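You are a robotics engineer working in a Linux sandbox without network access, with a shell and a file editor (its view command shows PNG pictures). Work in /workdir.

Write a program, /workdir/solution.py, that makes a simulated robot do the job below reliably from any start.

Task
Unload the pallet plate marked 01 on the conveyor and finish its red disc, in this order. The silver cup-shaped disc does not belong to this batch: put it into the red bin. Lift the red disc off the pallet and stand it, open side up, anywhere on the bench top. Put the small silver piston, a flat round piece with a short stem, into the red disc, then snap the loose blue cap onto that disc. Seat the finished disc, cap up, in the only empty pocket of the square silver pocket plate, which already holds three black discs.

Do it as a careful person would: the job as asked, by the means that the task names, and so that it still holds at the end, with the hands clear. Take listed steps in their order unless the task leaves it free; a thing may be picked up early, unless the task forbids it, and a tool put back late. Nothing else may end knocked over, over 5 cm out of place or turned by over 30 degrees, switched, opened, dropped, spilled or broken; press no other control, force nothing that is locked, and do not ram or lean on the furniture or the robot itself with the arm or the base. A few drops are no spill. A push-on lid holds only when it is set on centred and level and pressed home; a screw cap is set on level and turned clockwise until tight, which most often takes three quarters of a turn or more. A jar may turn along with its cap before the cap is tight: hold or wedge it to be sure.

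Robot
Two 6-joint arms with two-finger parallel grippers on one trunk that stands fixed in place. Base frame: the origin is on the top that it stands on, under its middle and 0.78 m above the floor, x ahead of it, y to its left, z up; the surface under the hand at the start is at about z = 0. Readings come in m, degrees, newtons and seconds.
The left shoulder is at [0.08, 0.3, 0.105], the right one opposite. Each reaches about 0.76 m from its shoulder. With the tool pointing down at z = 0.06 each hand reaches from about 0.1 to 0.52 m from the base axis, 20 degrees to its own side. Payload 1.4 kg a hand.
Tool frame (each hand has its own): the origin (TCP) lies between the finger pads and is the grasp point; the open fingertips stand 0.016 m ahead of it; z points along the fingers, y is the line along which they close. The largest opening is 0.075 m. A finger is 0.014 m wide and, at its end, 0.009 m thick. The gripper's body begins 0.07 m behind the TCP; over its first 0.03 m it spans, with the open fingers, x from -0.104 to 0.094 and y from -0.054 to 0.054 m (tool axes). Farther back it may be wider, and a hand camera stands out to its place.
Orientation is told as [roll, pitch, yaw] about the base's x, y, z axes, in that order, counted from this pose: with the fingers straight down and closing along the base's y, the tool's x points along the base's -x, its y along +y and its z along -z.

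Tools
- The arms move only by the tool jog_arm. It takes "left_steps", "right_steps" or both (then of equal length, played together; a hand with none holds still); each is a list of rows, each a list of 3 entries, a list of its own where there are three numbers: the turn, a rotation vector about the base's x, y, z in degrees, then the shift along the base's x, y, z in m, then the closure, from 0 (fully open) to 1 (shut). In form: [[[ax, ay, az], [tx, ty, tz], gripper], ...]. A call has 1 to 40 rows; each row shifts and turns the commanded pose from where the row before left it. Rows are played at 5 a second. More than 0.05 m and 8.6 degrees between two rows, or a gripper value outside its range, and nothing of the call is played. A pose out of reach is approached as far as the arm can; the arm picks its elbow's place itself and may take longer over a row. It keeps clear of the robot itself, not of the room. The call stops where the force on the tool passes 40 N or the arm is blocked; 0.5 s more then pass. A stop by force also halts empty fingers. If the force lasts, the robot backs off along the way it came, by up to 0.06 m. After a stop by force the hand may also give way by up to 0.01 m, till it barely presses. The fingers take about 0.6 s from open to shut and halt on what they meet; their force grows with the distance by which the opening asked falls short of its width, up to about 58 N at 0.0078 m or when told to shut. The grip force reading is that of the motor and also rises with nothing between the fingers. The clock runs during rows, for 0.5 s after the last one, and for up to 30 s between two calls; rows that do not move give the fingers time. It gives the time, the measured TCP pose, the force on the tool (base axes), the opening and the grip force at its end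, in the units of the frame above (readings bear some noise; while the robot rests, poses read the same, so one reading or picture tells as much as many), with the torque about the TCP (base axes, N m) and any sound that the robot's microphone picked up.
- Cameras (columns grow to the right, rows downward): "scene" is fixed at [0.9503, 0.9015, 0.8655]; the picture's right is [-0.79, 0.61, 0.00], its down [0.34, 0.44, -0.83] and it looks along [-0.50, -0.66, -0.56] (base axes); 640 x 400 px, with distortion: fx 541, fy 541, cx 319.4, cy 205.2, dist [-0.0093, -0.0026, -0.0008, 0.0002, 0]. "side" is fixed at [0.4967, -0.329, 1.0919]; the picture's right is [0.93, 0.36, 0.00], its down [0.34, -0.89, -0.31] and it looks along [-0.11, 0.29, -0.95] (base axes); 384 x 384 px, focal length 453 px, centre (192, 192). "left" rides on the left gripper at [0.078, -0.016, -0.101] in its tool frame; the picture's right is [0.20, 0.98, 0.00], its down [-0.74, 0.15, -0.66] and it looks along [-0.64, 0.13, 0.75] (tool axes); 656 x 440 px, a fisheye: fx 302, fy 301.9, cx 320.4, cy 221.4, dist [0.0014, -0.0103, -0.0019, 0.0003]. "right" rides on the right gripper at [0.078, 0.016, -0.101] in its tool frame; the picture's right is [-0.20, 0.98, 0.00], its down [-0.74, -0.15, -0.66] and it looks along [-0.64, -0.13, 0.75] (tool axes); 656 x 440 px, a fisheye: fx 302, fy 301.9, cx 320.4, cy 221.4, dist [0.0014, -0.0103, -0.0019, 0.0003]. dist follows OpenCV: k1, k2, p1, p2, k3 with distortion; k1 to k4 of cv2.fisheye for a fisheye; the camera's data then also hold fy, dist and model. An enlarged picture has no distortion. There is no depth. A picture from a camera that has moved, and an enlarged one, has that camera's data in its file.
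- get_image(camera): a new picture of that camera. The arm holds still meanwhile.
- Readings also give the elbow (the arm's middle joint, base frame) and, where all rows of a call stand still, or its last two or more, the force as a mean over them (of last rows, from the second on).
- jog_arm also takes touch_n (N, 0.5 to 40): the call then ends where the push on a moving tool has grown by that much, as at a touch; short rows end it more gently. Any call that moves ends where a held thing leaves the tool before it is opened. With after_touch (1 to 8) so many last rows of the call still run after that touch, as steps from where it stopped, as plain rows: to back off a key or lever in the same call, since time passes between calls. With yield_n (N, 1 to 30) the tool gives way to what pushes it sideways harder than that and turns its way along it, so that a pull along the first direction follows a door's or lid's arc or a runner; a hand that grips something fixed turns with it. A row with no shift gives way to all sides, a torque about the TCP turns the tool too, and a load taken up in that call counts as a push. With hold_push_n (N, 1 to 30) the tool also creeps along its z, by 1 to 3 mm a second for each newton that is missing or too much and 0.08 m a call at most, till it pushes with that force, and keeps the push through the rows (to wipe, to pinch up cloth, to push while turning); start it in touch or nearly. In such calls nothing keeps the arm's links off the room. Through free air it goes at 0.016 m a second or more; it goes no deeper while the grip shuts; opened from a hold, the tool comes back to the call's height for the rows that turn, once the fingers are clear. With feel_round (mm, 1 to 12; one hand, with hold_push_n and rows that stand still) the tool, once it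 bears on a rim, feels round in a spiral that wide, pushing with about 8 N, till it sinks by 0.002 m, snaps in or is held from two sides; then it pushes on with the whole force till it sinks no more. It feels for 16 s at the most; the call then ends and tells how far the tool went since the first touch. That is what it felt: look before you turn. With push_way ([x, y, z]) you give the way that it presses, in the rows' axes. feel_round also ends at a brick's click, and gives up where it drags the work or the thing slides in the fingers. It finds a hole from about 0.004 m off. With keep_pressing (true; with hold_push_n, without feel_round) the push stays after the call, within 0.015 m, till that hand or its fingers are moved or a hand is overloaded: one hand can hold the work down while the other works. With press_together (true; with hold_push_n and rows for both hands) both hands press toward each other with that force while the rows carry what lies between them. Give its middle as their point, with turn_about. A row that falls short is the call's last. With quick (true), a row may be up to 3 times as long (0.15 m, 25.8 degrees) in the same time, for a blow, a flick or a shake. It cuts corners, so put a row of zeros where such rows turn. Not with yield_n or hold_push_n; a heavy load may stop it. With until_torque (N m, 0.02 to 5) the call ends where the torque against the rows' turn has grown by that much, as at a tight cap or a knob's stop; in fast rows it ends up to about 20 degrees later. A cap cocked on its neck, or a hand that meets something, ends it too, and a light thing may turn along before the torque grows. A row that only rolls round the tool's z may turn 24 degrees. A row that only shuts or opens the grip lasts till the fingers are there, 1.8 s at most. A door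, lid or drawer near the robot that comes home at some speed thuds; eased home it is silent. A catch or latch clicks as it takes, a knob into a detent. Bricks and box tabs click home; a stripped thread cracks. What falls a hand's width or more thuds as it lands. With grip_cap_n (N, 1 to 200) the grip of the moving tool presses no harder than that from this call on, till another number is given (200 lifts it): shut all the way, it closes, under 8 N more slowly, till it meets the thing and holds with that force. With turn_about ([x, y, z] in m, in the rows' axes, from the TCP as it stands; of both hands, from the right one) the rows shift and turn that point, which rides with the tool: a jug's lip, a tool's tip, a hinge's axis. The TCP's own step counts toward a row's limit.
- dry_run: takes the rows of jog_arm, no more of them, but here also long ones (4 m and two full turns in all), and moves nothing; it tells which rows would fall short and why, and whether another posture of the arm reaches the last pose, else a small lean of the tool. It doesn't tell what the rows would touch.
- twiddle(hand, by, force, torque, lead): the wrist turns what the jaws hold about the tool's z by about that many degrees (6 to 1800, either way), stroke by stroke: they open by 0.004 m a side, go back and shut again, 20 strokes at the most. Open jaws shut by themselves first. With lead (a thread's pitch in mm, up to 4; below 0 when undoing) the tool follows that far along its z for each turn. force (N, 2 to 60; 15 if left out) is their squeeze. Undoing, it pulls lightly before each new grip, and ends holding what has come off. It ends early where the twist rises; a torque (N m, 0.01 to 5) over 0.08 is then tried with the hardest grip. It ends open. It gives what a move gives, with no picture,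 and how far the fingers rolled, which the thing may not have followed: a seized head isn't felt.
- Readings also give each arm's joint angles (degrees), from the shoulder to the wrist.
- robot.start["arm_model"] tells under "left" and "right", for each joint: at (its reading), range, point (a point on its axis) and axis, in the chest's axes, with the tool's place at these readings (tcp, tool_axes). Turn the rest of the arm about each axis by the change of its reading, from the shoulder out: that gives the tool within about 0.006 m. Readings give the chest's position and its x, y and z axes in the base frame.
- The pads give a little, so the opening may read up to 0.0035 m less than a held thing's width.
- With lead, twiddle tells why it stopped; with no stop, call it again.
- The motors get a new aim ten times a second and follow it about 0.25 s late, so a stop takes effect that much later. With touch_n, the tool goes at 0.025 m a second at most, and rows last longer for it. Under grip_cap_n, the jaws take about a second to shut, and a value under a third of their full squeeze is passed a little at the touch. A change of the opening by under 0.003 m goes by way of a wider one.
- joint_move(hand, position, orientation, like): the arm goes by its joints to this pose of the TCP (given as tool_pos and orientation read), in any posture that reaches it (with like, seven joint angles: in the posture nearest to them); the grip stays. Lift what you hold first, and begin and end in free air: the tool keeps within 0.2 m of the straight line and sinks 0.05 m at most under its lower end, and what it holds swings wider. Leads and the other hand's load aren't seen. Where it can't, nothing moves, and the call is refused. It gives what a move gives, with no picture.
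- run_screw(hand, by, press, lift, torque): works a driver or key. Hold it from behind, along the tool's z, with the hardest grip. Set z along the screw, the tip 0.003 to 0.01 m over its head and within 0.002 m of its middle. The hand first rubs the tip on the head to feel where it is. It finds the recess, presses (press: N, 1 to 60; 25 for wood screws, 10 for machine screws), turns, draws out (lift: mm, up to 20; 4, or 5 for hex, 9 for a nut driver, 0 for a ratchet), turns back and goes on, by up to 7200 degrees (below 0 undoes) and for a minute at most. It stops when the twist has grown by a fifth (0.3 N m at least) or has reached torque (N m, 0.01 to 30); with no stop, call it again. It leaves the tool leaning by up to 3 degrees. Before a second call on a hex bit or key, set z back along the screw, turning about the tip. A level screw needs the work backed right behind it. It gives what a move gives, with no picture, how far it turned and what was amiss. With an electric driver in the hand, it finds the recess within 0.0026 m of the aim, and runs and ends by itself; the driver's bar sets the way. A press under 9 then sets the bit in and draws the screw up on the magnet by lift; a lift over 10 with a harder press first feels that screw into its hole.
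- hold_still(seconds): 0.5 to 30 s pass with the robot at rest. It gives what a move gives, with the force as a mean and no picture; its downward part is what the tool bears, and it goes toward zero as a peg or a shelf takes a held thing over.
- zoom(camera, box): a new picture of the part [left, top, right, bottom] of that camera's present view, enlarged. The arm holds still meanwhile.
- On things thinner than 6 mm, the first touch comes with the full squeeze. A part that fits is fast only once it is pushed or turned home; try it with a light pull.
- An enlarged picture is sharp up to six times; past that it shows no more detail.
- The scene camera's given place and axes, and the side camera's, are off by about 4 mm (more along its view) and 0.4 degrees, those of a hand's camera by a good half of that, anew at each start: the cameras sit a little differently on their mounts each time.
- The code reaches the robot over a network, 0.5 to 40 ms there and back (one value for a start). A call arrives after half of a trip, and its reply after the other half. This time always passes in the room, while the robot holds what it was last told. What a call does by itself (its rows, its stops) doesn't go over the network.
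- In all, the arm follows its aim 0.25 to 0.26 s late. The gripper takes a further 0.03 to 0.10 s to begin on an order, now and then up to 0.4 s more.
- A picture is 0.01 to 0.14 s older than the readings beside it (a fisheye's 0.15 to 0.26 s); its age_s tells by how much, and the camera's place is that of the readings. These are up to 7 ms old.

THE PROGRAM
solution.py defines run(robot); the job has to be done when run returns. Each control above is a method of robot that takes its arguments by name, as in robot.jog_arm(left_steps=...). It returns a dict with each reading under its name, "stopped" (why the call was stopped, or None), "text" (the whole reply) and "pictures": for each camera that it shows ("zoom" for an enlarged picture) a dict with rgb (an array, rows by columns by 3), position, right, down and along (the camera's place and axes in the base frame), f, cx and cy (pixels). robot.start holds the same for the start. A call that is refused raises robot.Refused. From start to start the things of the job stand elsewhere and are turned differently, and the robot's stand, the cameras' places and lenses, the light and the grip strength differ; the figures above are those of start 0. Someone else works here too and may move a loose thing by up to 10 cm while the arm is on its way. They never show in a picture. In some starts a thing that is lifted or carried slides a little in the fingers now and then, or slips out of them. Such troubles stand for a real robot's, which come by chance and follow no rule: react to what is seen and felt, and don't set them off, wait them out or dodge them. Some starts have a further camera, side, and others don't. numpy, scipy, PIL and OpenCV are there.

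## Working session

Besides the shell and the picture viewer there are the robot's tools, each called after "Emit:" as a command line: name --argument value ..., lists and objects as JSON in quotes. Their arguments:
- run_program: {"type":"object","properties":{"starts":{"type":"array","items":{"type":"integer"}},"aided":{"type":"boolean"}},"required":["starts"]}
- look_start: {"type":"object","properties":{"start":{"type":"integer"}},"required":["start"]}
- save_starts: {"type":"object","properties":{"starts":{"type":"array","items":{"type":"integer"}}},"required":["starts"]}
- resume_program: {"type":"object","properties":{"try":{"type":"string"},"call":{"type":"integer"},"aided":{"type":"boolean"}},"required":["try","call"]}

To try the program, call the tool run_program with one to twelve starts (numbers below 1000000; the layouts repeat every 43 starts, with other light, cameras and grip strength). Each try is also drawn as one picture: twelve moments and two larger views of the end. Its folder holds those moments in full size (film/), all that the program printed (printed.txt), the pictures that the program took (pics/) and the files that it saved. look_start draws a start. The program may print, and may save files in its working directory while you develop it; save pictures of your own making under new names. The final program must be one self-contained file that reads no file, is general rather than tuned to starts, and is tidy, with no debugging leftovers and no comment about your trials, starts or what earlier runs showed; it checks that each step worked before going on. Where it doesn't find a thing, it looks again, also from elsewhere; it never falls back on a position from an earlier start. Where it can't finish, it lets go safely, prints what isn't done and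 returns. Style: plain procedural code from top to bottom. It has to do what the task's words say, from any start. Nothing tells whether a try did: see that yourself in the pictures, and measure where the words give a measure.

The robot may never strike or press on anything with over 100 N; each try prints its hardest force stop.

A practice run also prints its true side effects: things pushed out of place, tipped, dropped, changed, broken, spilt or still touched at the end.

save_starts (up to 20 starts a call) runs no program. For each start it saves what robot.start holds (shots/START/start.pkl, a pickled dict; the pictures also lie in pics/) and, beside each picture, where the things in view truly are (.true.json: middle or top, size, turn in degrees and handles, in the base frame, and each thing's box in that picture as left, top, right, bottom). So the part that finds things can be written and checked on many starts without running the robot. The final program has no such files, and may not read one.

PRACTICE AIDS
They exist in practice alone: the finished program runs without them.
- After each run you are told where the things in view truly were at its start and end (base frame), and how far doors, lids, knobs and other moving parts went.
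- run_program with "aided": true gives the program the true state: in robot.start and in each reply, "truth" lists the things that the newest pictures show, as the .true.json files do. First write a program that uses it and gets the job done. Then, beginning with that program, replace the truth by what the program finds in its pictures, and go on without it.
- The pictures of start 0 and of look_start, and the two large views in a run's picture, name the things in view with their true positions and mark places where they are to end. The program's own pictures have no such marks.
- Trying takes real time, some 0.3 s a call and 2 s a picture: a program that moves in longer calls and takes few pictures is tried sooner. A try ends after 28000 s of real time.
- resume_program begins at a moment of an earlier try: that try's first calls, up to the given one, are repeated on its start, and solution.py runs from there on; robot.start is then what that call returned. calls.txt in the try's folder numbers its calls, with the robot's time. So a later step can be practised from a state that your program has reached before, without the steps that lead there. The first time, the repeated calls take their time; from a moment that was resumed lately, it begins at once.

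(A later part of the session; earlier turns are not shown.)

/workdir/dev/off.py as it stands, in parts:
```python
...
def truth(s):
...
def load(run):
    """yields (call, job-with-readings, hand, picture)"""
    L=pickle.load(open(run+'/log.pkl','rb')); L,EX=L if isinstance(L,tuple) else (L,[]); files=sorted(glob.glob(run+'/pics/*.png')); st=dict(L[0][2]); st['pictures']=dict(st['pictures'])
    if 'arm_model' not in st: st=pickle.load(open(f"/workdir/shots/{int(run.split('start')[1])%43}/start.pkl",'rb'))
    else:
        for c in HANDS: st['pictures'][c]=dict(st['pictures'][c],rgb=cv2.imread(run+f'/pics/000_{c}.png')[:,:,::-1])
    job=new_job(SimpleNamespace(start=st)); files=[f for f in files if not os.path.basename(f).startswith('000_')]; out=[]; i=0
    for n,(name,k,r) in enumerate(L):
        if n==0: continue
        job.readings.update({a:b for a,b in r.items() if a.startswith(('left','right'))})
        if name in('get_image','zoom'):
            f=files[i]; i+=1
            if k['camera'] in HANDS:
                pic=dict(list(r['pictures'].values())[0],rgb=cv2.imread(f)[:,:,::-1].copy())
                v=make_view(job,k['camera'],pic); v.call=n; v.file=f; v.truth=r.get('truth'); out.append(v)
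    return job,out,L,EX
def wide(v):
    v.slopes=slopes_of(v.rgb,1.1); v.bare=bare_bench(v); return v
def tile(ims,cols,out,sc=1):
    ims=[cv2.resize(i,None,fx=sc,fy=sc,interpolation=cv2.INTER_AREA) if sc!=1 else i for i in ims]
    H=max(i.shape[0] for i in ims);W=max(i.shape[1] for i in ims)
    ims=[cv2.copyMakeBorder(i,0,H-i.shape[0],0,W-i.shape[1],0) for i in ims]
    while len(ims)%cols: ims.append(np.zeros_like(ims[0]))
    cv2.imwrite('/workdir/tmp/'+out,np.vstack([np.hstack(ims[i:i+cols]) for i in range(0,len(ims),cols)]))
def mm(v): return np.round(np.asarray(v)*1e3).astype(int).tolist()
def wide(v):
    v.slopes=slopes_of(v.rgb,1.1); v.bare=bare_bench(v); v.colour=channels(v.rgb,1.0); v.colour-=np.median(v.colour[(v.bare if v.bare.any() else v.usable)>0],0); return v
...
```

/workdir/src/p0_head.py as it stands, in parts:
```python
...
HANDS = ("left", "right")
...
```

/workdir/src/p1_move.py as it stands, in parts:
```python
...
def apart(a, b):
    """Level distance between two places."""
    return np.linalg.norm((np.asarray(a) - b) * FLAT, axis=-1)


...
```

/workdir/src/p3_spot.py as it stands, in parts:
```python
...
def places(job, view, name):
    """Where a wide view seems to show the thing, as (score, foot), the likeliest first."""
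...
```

```bash
cd /workdir; ls runs/016_start28 runs/016_start28/pics runs/016_start9/pics; nproc; free -g; cat runs/016_start9/calls.txt | cut -c1-150 | tail -45
cat > dev/ov.py <<'E'
# overlay of a run's pictures: python dev/ov.py RUN [first last] [cols] [scale]
import sys
exec(open('/workdir/dev/off.py').read())
run=sys.argv[1]; run=run if '/' in run else sorted(glob.glob('/workdir/runs/'+run+'*'))[-1]
sel=sys.argv[2] if len(sys.argv)>2 else '0-9999'
want=set()
for p in sel.split(','):
    a=p.split('-'); want|=set(range(int(a[0]),int(a[-1])+1))
cols=int(sys.argv[3]) if len(sys.argv)>3 else 4; sc=float(sys.argv[4]) if len(sys.argv)>4 else .5
L,EX=pickle.load(open(run+'/log.pkl','rb'))
files=[f for f in sorted(glob.glob(run+'/pics/*.png')) if not os.path.basename(f).startswith('000_')]
ims=[];i=0
for n,(name,k,r) in enumerate(L):
    if name in('get_image','zoom'):
        f=files[i]; i+=1
        if n not in want: continue
        im=cv2.imread(f); txt=f'{n} {k["camera"]}'
        for c,tag,e in EX:
            if c==n and tag=='fit':
                for p in e['px']: cv2.circle(im,(int(p[0]*8),int(p[1]*8)),10,(0,255,0),-1,cv2.LINE_AA,3)
                txt+=f' {e["label"][:12]} {e["fit"]:.2f}'
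        if k['camera'] in HANDS: im=np.ascontiguousarray(im[::-1,::-1])
        cv2.putText(im,txt,(5,24),0,.8,(0,0,0),4); cv2.putText(im,txt,(5,24),0,.8,(0,255,255),2)
        ims.append(im)
tile(ims,cols,'a.png',sc); print(len(ims))
E
python dev/ov.py 016_start28 0-99 4 0.6
```

```text
runs/016_start28:
calls.txt
film
film.png
log.pkl
out.txt
pics
printed.txt
solution.py

runs/016_start28/pics:
000_left.json
000_left.png
000_right.json
000_right.png
000_scene.json
000_scene.png
000_side.json
000_side.png
002_left.json
002_left.png
003_right.json
003_right.png
006_left.json
006_left.png
007_right.json
007_right.png
012_left.json
012_left.png
013_zoom.json
013_zoom.png
016_zoom.json
016_zoom.png
022_right.json
022_right.png
023_zoom.json
023_zoom.png

runs/016_start9/pics:
000_left.json
000_left.png
000_right.json
000_right.png
000_scene.json
000_scene.png
000_side.json
000_side.png
002_left.json
002_left.png
003_right.json
003_right.png
006_left.json
006_left.png
007_right.json
007_right.png
012_left.json
012_left.png
013_zoom.json
013_zoom.png
016_zoom.json
016_zoom.png
020_zoom.json
020_zoom.png
031_left.json
031_left.png
043_left.json
043_left.png
044_zoom.json
044_zoom.png
048_zoom.json
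048_zoom.png
060_left.json
060_left.png
062_zoom.json
062_zoom.png
070_zoom.json
070_zoom.png
077_right.json
077_right.png
084_left.json
084_left.png
085_zoom.json
085_zoom.png
090_left.json
090_left.png
091_zoom.json
091_zoom.png
093_left.json
093_left.png
094_right.json
094_right.png
097_left.json
097_left.png
098_right.json
098_right.png
100_left.json
100_left.png
101_right.json
101_right.png
107_left.json
107_left.png
108_zoom.json
108_zoom.png
114_zoom.json
114_zoom.png
2
               total        used        free      shared  buff/cache   available
Mem:               3           0           3           0           0           3
Swap:              0           0           0
48 91.4 s jog_arm
49 91.5 s zoom
50 94.0 s jog_arm
51 94.9 s jog_arm
52 97.7 s jog_arm
53 99.5 s jog_arm
54 101.4 s jog_arm
55 101.5 s zoom
56 103.4 s jog_arm
57 105.9 s dry_run
58 106.0 s dry_run
59 111.5 s jog_arm
60 117.3 s jog_arm
61 117.4 s get_image
62 123.7 s dry_run
63 123.8 s dry_run
64 129.5 s jog_arm
65 135.3 s jog_arm
66 135.3 s get_image
67 135.5 s zoom
68 139.5 s dry_run
69 139.5 s dry_run
70 144.7 s jog_arm
71 144.7 s get_image
72 144.9 s zoom
73 149.3 s jog_arm
74 149.3 s get_image
75 149.5 s get_image
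76 152.8 s jog_arm
77 152.8 s get_image
78 152.9 s get_image
79 156.0 s jog_arm
80 156.1 s get_image
81 156.2 s get_image
82 160.3 s dry_run
83 160.4 s dry_run
84 161.9 s jog_arm
85 166.1 s jog_arm
86 166.1 s get_image
87 166.3 s zoom
88 170.3 s dry_run
89 170.3 s dry_run
90 171.3 s jog_arm
91 172.8 s jog_arm
92 172.9 s zoom
9
```

View /workdir/tmp/a.png

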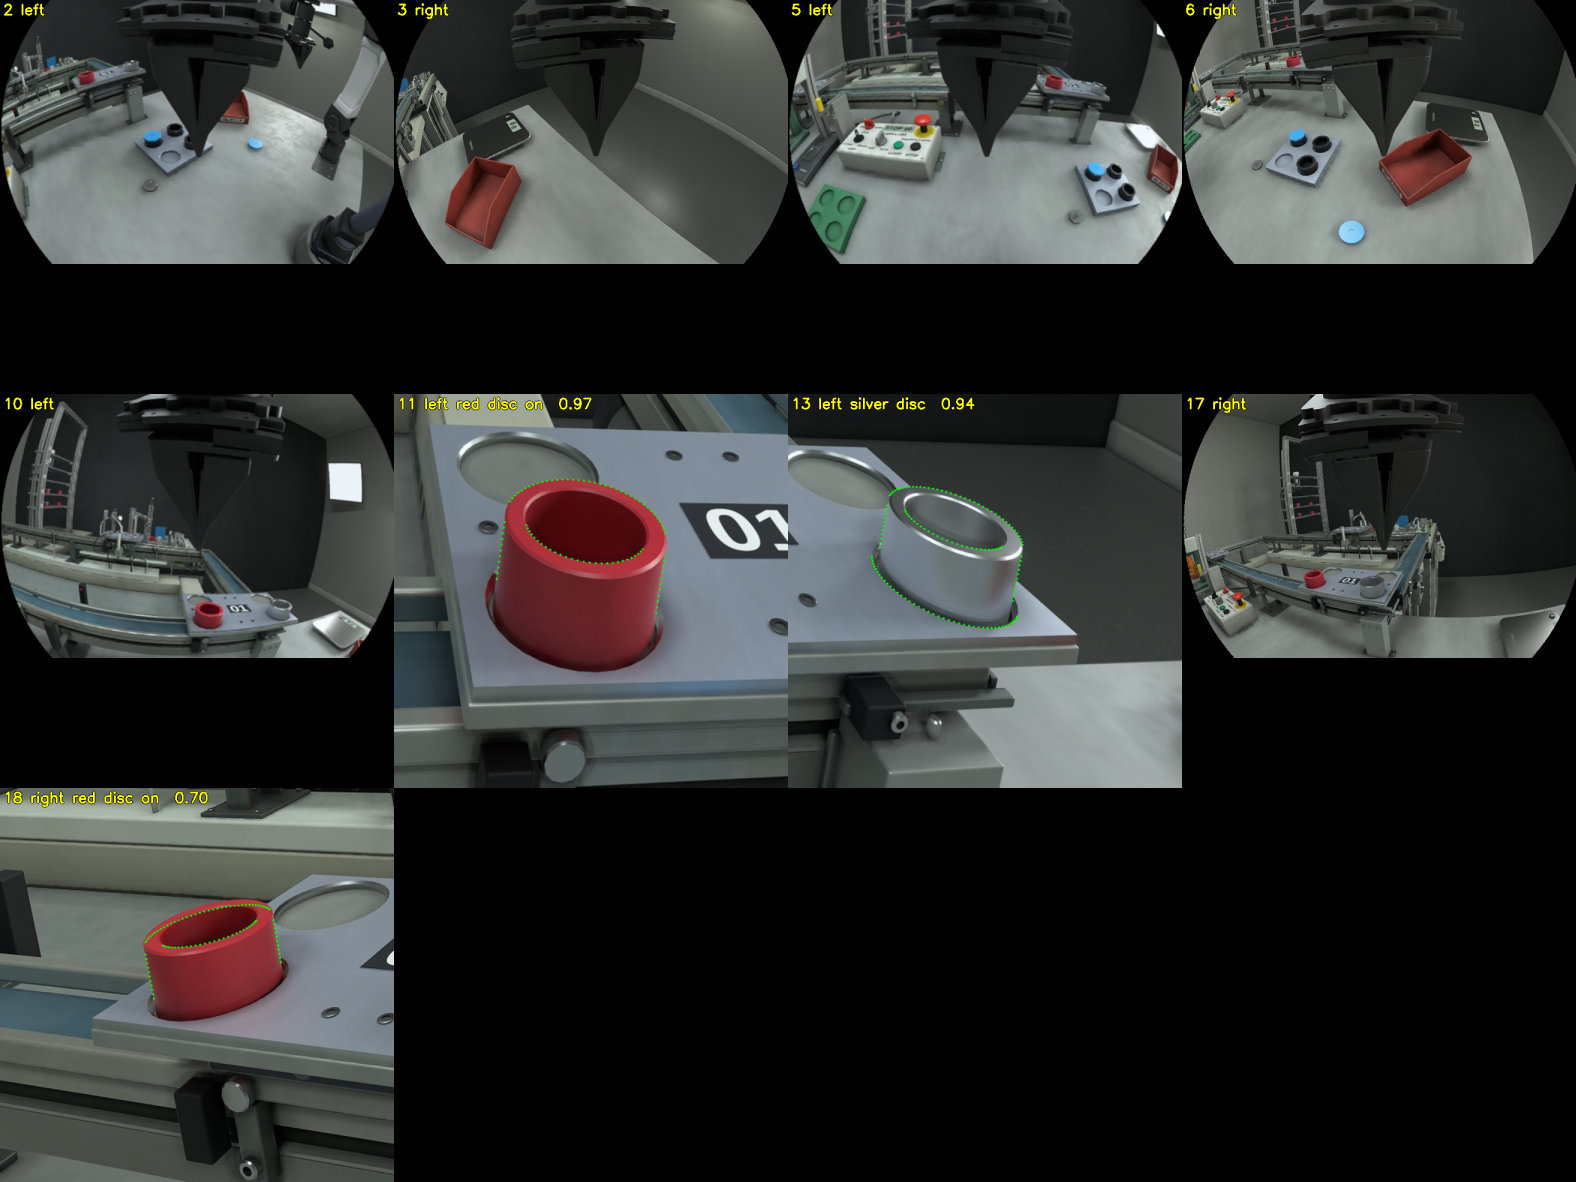

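```bash
cd /workdir; python dev/ov.py 016_start9 2-6,61-92 5 0.5
```

```text
18
```

View /workdir/tmp/a.png

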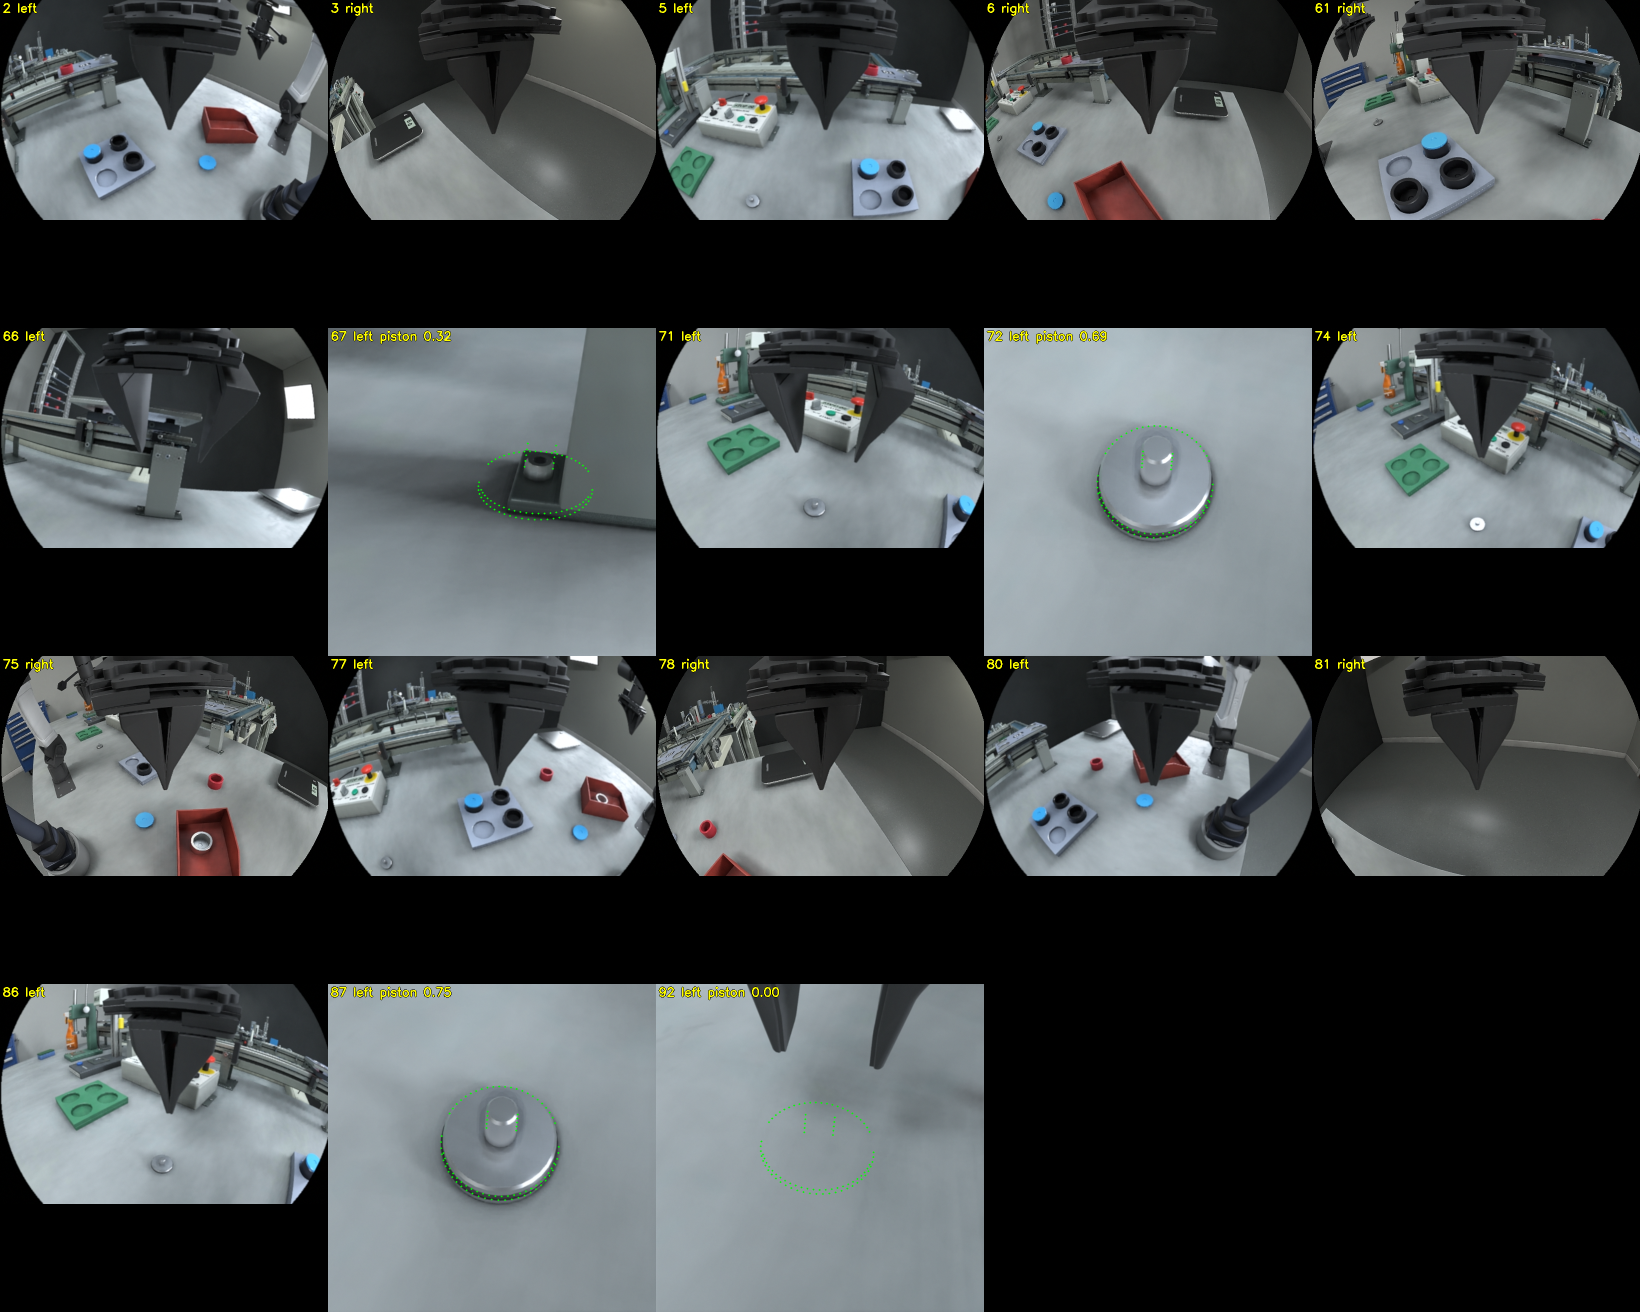

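```bash
cd /workdir; cat > /tmp/t.py <<'E'
exec(open('/workdir/dev/off.py').read())
for run in sorted(glob.glob('runs/015_start*')+glob.glob('runs/016_start*')):
    job,V,L,EX=load(run); s=int(run.split('start')[1]); T=truth(s)
    print(run,{k:mm(v) for k,v in T.items() if k in('piston','pocket','cap','bin')})
    for v in V:
        if v.fisheye is None or v.call>8 and '016' in run: continue
        wide(v); t=time.time()
        print('  ',v.call,v.hand[0],mm(v.eye),*[(n,[(round(float(sc),2),int(1e3*apart(p,T[n]))) for sc,p in places(job,v,n)]) for n in('piston','pocket','cap','bin')],round(time.time()-t,1))
E
python /tmp/t.py; cat dev/lay.py | head -30
```

```text
runs/015_start20 {'bin': [280, -295, 0], 'piston': [116, 122, 0], 'pocket': [213, 73, 8], 'cap': [116, -120, 0]}
   3 l [161, 236, 280] ('piston', [(0.53, 210), (0.52, 165), (0.51, 448)]) ('pocket', [(0.79, 13), (0.5, 363), (0.5, 640)]) ('cap', []) ('bin', [(0.88, 32)]) 0.4
   4 r [179, -316, 279] ('piston', [(0.54, 475)]) ('pocket', []) ('cap', []) ('bin', [(0.98, 10)]) 0.3
   6 l [104, 189, 281] ('piston', [(0.72, 213), (0.57, 412), (0.56, 452)]) ('pocket', [(0.84, 10), (0.55, 456)]) ('cap', [(0.65, 7), (0.15, 258)]) ('bin', [(0.89, 20)]) 0.4
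   7 r [142, -389, 280] ('piston', []) ('pocket', [(0.52, 677), (0.5, 661)]) ('cap', []) ('bin', []) 0.2
   9 l [182, 314, 279] ('piston', [(0.51, 547)]) ('pocket', [(0.5, 554)]) ('cap', []) ('bin', []) 0.3
   10 r [163, -236, 280] ('piston', []) ('pocket', [(0.72, 23), (0.56, 672)]) ('cap', [(0.47, 236)]) ('bin', [(0.98, 12)]) 0.4
   12 r [107, -189, 279] ('piston', [(0.85, 13)]) ('pocket', [(0.72, 12)]) ('cap', []) ('bin', [(0.99, 17)]) 0.4
runs/015_start27 {'bin': [186, -616, 0], 'piston': [221, -58, 0], 'pocket': [289, -227, 8], 'cap': [192, -420, 0]}
   3 l [158, 237, 281] ('piston', [(0.76, 29)]) ('pocket', [(0.66, 644), (0.55, 550), (0.54, 336)]) ('cap', [(0.64, 257)]) ('bin', []) 0.3
   4 r [182, -314, 280] ('piston', [(0.6, 419), (0.52, 448)]) ('pocket', []) ('cap', []) ('bin', [(0.92, 13)]) 0.3
   6 l [107, 187, 278] ('piston', [(0.74, 29), (0.72, 244), (0.53, 284)]) ('pocket', [(0.62, 42), (0.54, 653)]) ('cap', []) ('bin', [(0.71, 86)]) 0.4
   7 r [142, -389, 279] ('piston', []) ('pocket', []) ('cap', []) ('bin', [(0.96, 9)]) 0.4
   9 l [180, 314, 279] ('piston', []) ('pocket', [(0.58, 286), (0.51, 732)]) ('cap', []) ('bin', []) 0.3
   10 r [162, -234, 279] ('piston', [(0.7, 12), (0.53, 282)]) ('pocket', [(0.79, 12), (0.52, 418), (0.51, 443)]) ('cap', [(0.19, 238)]) ('bin', []) 0.3
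   12 r [105, -190, 279] ('piston', [(0.88, 12), (0.77, 284)]) ('pocket', [(0.81, 17)]) ('cap', [(0.43, 235)]) ('bin', []) 0.3
runs/015_start3 {'bin': [567, -340, 0], 'piston': [414, 201, 0], 'pocket': [544, -27, 8], 'cap': [447, -220, 0]}
   3 l [159, 234, 282] ('piston', [(0.65, 397), (0.58, 6)]) ('pocket', [(0.66, 20)]) ('cap', []) ('bin', [(0.68, 21)]) 0.3
   4 r [180, -315, 278] ('piston', [(0.52, 534)]) ('pocket', [(0.6, 39)]) ('cap', [(0.71, 12), (0.2, 264)]) ('bin', [(0.94, 30)]) 0.3
   6 l [106, 189, 279] ('piston', [(0.58, 4), (0.58, 128)]) ('pocket', [(0.64, 34), (0.54, 383), (0.52, 390)]) ('cap', []) ('bin', []) 0.2
   7 r [143, -389, 280] ('piston', []) ('pocket', [(0.59, 582), (0.51, 479)]) ('cap', []) ('bin', [(0.95, 35)]) 0.4
   9 l [179, 314, 279] ('piston', [(0.61, 10), (0.51, 251)]) ('pocket', [(0.68, 19)]) ('cap', [(0.9, 238)]) ('bin', []) 0.3
   10 r [162, -233, 279] ('piston', [(0.52, 233)]) ('pocket', []) ('cap', [(0.76, 7)]) ('bin', [(0.97, 10)]) 0.3
   12 r [108, -187, 279] ('piston', [(0.54, 485), (0.53, 219)]) ('pocket', [(0.61, 20), (0.56, 244)]) ('cap', [(0.96, 16), (0.38, 261)]) ('bin', [(0.93, 25)]) 0.3
runs/015_start36 {'bin': [547, -240, 0], 'piston': [458, 97, 0], 'pocket': [524, 73, 8], 'cap': [427, -120, 0]}
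   3 l [161, 234, 280] ('piston', [(0.56, 223), (0.54, 194), (0.54, 260)]) ('pocket', []) ('cap', [(0.89, 15)]) ('bin', [(0.93, 28)]) 0.3
   4 r [179, -314, 279] ('piston', [(0.52, 223)]) ('pocket', [(0.51, 342), (0.5, 382)]) ('cap', [(0.91, 12), (0.84, 274)]) ('bin', [(0.91, 13)]) 0.3
   6 l [104, 189, 280] ('piston', [(0.6, 44), (0.54, 100), (0.52, 255)]) ('pocket', [(0.56, 75)]) ('cap', []) ('bin', []) 0.3
   7 r [142, -388, 279] ('piston', []) ('pocket', [(0.54, 558), (0.53, 471)]) ('cap', []) ('bin', []) 0.2
   9 l [179, 317, 280] ('piston', [(0.76, 32), (0.53, 606), (0.53, 263)]) ('pocket', [(0.59, 47)]) ('cap', [(0.64, 266)]) ('bin', []) 0.3
   10 r [162, -236, 278] ('piston', [(0.74, 25)]) ('pocket', [(0.63, 554)]) ('cap', [(0.63, 239)]) ('bin', [(0.89, 15)]) 0.3
   12 r [107, -190, 278] ('piston', [(0.57, 25), (0.53, 341), (0.53, 222)]) ('pocket', [(0.53, 42), (0.51, 317)]) ('cap', [(0.93, 18), (0.48, 221)]) ('bin', [(0.89, 27)]) 0.4
runs/015_start38 {'bin': [456, -79, 0], 'piston': [238, 316, 0], 'pocket': [347, 166, 8], 'cap': [250, -27, 0]}
   3 l [160, 235, 280] ('piston', [(0.69, 289), (0.57, 219), (0.55, 10)]) ('pocket', [(0.77, 10)]) ('cap', [(0.69, 4)]) ('bin', [(0.91, 7)]) 0.4
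   4 r [181, -316, 279] ('piston', [(0.53, 755), (0.51, 547)]) ('pocket', []) ('cap', []) ('bin', [(0.95, 3)]) 0.3
   6 l [104, 189, 280] ('piston', [(0.66, 304), (0.6, 240), (0.55, 379)]) ('pocket', [(0.77, 9), (0.55, 322)]) ('cap', [(0.76, 6), (0.25, 254)]) ('bin', [(0.89, 19)]) 0.5
   7 r [143, -388, 279] ('piston', [(0.54, 745)]) ('pocket', [(0.55, 718), (0.52, 639)]) ('cap', []) ('bin', []) 0.2
   9 l [182, 315, 279] ('piston', [(0.72, 295), (0.51, 284)]) ('pocket', [(0.8, 14)]) ('cap', [(0.5, 243)]) ('bin', []) 0.4
   10 r [163, -234, 279] ('piston', [(0.54, 261)]) ('pocket', [(0.68, 13), (0.62, 722)]) ('cap', [(0.98, 2), (0.14, 228)]) ('bin', [(0.98, 16)]) 0.4
   12 r [106, -188, 280] ('piston', [(0.52, 325), (0.5, 228)]) ('pocket', [(0.53, 548)]) ('cap', [(0.84, 13)]) ('bin', [(0.97, 29)]) 0.4
runs/015_start9 {'bin': [216, -159, 0], 'piston': [256, 392, 0], 'pocket': [286, 173, 8], 'cap': [189, -20, 0]}
   3 l [158, 235, 279] ('piston', [(0.76, 301), (0.75, 318), (0.73, 6)]) ('pocket', [(0.8, 9)]) ('cap', [(0.92, 17), (0.25, 242)]) ('bin', [(0.96, 24)]) 0.4
   4 r [179, -316, 280] ('piston', [(0.51, 667)]) ('pocket', [(0.52, 610), (0.52, 526)]) ('cap', []) ('bin', []) 0.2
   6 l [107, 188, 278] ('piston', [(0.74, 316), (0.66, 424), (0.56, 459)]) ('pocket', [(0.78, 2), (0.5, 321)]) ('cap', [(0.93, 13), (0.26, 245)]) ('bin', [(0.91, 16)]) 0.4
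   7 r [140, -389, 280] ('piston', []) ('pocket', [(0.52, 538), (0.51, 622)]) ('cap', []) ('bin', []) 0.2
   9 l [179, 315, 279] ('piston', [(0.98, 4), (0.64, 433), (0.55, 339)]) ('pocket', []) ('cap', [(0.34, 237)]) ('bin', []) 0.3
   10 r [162, -234, 276] ('piston', [(0.52, 421), (0.52, 456)]) ('pocket', [(0.7, 25), (0.52, 450)]) ('cap', [(0.93, 11), (0.07, 227)]) ('bin', [(0.99, 7)]) 0.4
   12 r [105, -189, 280] ('piston', [(0.52, 458)]) ('pocket', [(0.5, 503)]) ('cap', [(0.85, 13)]) ('bin', [(0.99, 8)]) 0.4
runs/016_start28 {'bin': [405, -270, 0], 'piston': [318, 94, 0], 'pocket': [347, 21, 8], 'cap': [250, -172, 0]}
   2 l [115, 191, 278] ('piston', [(0.72, 13), (0.57, 242), (0.51, 253)]) ('pocket', [(0.74, 15), (0.6, 224)]) ('cap', [(0.5, 26), (0.29, 263)]) ('bin', []) 0.3
   3 r [171, -344, 279] ('piston', []) ('pocket', [(0.59, 561), (0.57, 534), (0.56, 450)]) ('cap', []) ('bin', [(0.91, 31)]) 0.3
   5 l [176, 265, 280] ('piston', [(0.78, 193), (0.72, 11), (0.64, 172)]) ('pocket', [(0.69, 8), (0.54, 223), (0.5, 331)]) ('cap', [(0.44, 259)]) ('bin', [(0.89, 16)]) 0.4
   6 r [162, -233, 279] ('piston', [(0.67, 63), (0.59, 171), (0.5, 533)]) ('pocket', [(0.61, 45), (0.58, 483), (0.53, 423)]) ('cap', [(0.86, 23)]) ('bin', [(0.95, 23)]) 0.4
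runs/016_start9 {'bin': [216, -159, 0], 'piston': [256, 392, 0], 'pocket': [286, 173, 8], 'cap': [189, -20, 0]}
   2 l [116, 192, 279] ('piston', [(0.74, 313), (0.62, 422), (0.54, 461)]) ('pocket', [(0.78, 2)]) ('cap', [(0.9, 14), (0.2, 243)]) ('bin', [(0.92, 17)]) 0.4
   3 r [173, -346, 277] ('piston', [(0.54, 883)]) ('pocket', []) ('cap', []) ('bin', []) 0.2
   5 l [176, 265, 282] ('piston', [(0.78, 321), (0.69, 2), (0.68, 304)]) ('pocket', [(0.83, 12)]) ('cap', [(0.25, 240)]) ('bin', []) 0.3
   6 r [161, -236, 279] ('piston', [(0.52, 463), (0.51, 408)]) ('pocket', [(0.68, 23)]) ('cap', [(0.94, 11), (0.06, 226)]) ('bin', [(0.99, 7)]) 0.3
import json,glob,pickle,os
for s in range(43):
    if not os.path.exists(f'shots/{s}'): continue
    T={}
    for f in glob.glob(f'shots/{s}/pics/*.true.json'):
        for t in json.load(open(f))['things']:
            p=t.get('centre',t.get('top'))
            T[(t['name'],tuple(p))]=t
    st=pickle.load(open(f'shots/{s}/start.pkl','rb'))
    print('==',s,list(st['pictures']),st['pictures']['scene']['position'],st['left_tool_pos'],st['right_tool_pos'])
    out=[]
    for (n,p),t in sorted(T.items()):
        if any(k in n for k in ['button','dial','switch','bench']): continue
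        out.append(f"{n.replace('silver plate ','')[:8]}{list(p)}"+(f"y{t['yaw']:.0f}" if t.get('yaw') else '')+(f"h{t['size'][2]}" if n=='disc' else ''))
    print('  ',' '.join(out).replace(', ',','))
```

```bash
cd /workdir; cat > /tmp/t.py <<'E'
exec(open('/workdir/dev/off.py').read())
B={'l':np.array([.06,.3,0]),'r':np.array([.06,-.3,0])}
for s in range(43):
    T=truth(s)
    print(s,' '.join(f"{n[:3]}({T[n][0]*100:.0f},{T[n][1]*100:.0f}){apart(T[n],B['l'])*100:.0f}/{apart(T[n],B['r'])*100:.0f}" if n in T else n+'?' for n in('silver','red','bin','piston','cap','pocket')))
E
python /tmp/t.py
```

```text
0 sil(56,-2)59/58 red(56,11)54/65 bin(31,-38)72/26 pis(42,5)44/50 cap(25,-24)57/20 poc(35,-5)45/38
1 sil(56,-2)59/58 red(56,11)54/65 bin(48,-17)63/44 pis(40,26)35/66 cap(43,-7)53/44 poc(53,12)50/63
2 sil(56,-6)62/56 red(56,6)56/62 bin(38,-30)68/32 pis(28,4)34/40 cap(25,-25)58/20 poc(35,-6)46/38
3 sil(56,-16)69/52 red(56,-4)61/57 bin(57,-34)82/51 pis(41,20)37/61 cap(45,-22)65/40 poc(54,-3)58/56
4 sil(56,-2)59/58 red(56,11)54/65 bin(42,-33)73/36 pis(26,31)20/64 cap(25,-11)45/27 poc(35,9)36/48
5 sil(56,-6)62/56 red(56,6)56/62 bin(38,-29)67/32 pis(21,7)27/40 cap(20,-12)44/23 poc(29,7)33/44
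6 sil(56,-12)65/54 red(56,1)58/59 bin(43,-16)59/39 pis(24,23)20/56 cap(25,-3)38/33 poc(35,17)32/55
7 sil(56,-6)62/56 red(56,6)56/62 bin(55,-24)73/49 pis(40,22)35/62 cap(43,-12)56/41 poc(52,7)52/59
8 sil(56,-6)62/56 red(56,6)56/62 bin(41,-28)68/35 pis(42,16)39/58 cap(25,-17)51/23 poc(35,2)40/43
9 sil(56,4)57/61 red(56,16)52/68 bin(22,-16)48/21 pis(26,39)22/72 cap(19,-2)35/31 poc(29,17)26/52
10 sil(56,-2)59/58 red(56,11)54/65 bin(30,-26)61/24 pis(34,34)28/70 cap(25,-4)39/33 poc(35,16)32/54
11 sil(56,-12)65/54 red(56,1)58/59 bin(42,-37)76/37 pis(33,12)32/50 cap(31,-17)53/28 poc(40,2)44/47
12 sil(51,-22)69/46 red(51,-9)60/50 bin(40,-18)59/36 pis(18,9)24/41 cap(20,-10)42/25 poc(30,10)31/46
13 sil(56,-6)62/56 red(56,6)56/62 bin(51,-24)70/45 pis(30,26)24/61 cap(39,-12)53/38 poc(49,7)48/57
14 sil(51,-2)55/54 red(51,11)49/61 bin(26,-33)66/20 pis(21,17)20/50 cap(20,-20)52/17 poc(30,-1)39/38
15 sil(56,-6)62/56 red(56,6)56/62 bin(40,-28)67/34 pis(41,18)37/60 cap(31,-12)49/31 poc(41,7)42/51
16 sil(56,-6)62/56 red(56,6)56/62 bin(37,-28)66/31 pis(33,37)28/72 cap(25,-2)37/34 poc(35,17)31/55
17 sil(56,-26)76/51 red(56,-14)67/53 bin(22,-34)66/17 pis(16,9)23/41 cap(25,-20)54/21 poc(35,-1)42/41
18 sil(51,-2)55/54 red(51,11)49/61 bin(44,-13)57/42 pis(39,20)35/60 cap(31,-7)44/34 poc(40,12)39/55
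19 sil(56,-6)62/56 red(56,6)56/62 bin(37,-34)71/31 pis(22,12)24/45 cap(25,-20)53/22 poc(35,-1)42/41
20 sil(56,-6)62/56 red(56,6)56/62 bin(28,-30)63/22 pis(12,12)19/43 cap(12,-12)42/19 poc(21,7)27/40
21 sil(56,-16)69/52 red(56,-4)61/57 bin(42,-31)70/36 pis(18,23)14/54 cap(25,-14)48/25 poc(35,5)38/45
22 sil(56,-6)62/56 red(56,6)56/62 bin(36,-28)65/31 pis(20,17)20/49 cap(29,-12)48/29 poc(38,7)40/49
23 sil(56,-2)59/58 red(56,11)54/65 bin(33,-40)75/29 pis(38,10)37/51 cap(25,-17)50/23 poc(35,3)40/43
24 sil(56,-6)62/56 red(56,6)56/62 bin(34,-26)63/29 pis(30,23)25/59 cap(37,-12)52/36 poc(46,7)46/55
25 sil(56,-2)59/58 red(56,11)54/65 bin(32,-36)71/26 pis(36,6)39/46 cap(25,-21)55/21 poc(35,-2)43/40
26 sil(56,-6)62/56 red(56,6)56/62 bin(46,-23)66/41 pis(28,12)28/47 cap(25,-15)49/24 poc(35,4)39/45
27 sil(56,-36)83/51 red(56,-24)74/51 bin(19,-62)92/34 pis(22,-6)39/29 cap(19,-42)73/18 poc(29,-23)57/24
28 sil(56,-2)59/58 red(56,11)54/65 bin(40,-27)67/35 pis(32,9)33/47 cap(25,-17)51/23 poc(35,2)40/43
29 sil(56,-6)62/56 red(56,6)56/62 bin(42,-25)66/36 pis(43,14)40/57 cap(42,-12)55/40 poc(51,7)51/59
30 sil(56,-6)62/56 red(56,6)56/62 bin(30,-34)68/24 pis(36,27)30/64 cap(25,-17)51/23 poc(35,2)40/43
31 sil(56,-6)62/56 red(56,6)56/62 bin(36,-25)62/30 pis(39,30)33/68 cap(25,1)35/37 poc(35,20)30/58
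32 sil(56,-2)59/58 red(56,11)54/65 bin(47,-19)64/43 pis(39,24)33/63 cap(42,-7)52/43 poc(52,12)49/62
33 sil(56,-6)62/56 red(56,6)56/62 bin(24,-43)75/22 pis(40,2)44/46 cap(25,-29)62/19 poc(35,-10)49/35
34 sil(56,-6)62/56 red(56,6)56/62 bin(26,-41)74/23 pis(31,6)34/44 cap(25,-30)63/19 poc(35,-11)50/34
35 sil(56,-16)69/52 red(56,-4)61/57 bin(33,-42)77/29 pis(17,20)15/51 cap(25,-18)52/23 poc(35,1)41/43
36 sil(56,-6)62/56 red(56,6)56/62 bin(55,-24)73/49 pis(46,10)45/56 cap(43,-12)56/41 poc(52,7)52/60
37 sil(56,-6)62/56 red(56,6)56/62 bin(40,-32)71/35 pis(23,0)34/35 cap(25,-24)58/20 poc(35,-5)45/38
38 sil(56,-12)65/54 red(56,1)58/59 bin(46,-8)55/45 pis(24,32)18/64 cap(25,-3)38/33 poc(35,17)32/55
39 sil(56,-2)59/58 red(56,11)54/65 bin(39,-12)53/38 pis(13,20)12/51 cap(21,-7)40/28 poc(31,12)31/49
40 sil(56,-6)62/56 red(56,6)56/62 bin(40,-28)68/34 pis(25,1)35/36 cap(25,-17)50/23 poc(35,3)40/43
41 sil(56,-2)59/58 red(56,11)54/65 bin(40,-26)65/35 pis(34,16)31/54 cap(40,-7)50/41 poc(50,12)47/61
42 sil(51,-2)55/54 red(51,11)49/61 bin(19,-17)49/19 pis(22,16)22/49 cap(20,-2)35/31 poc(30,17)27/53
```

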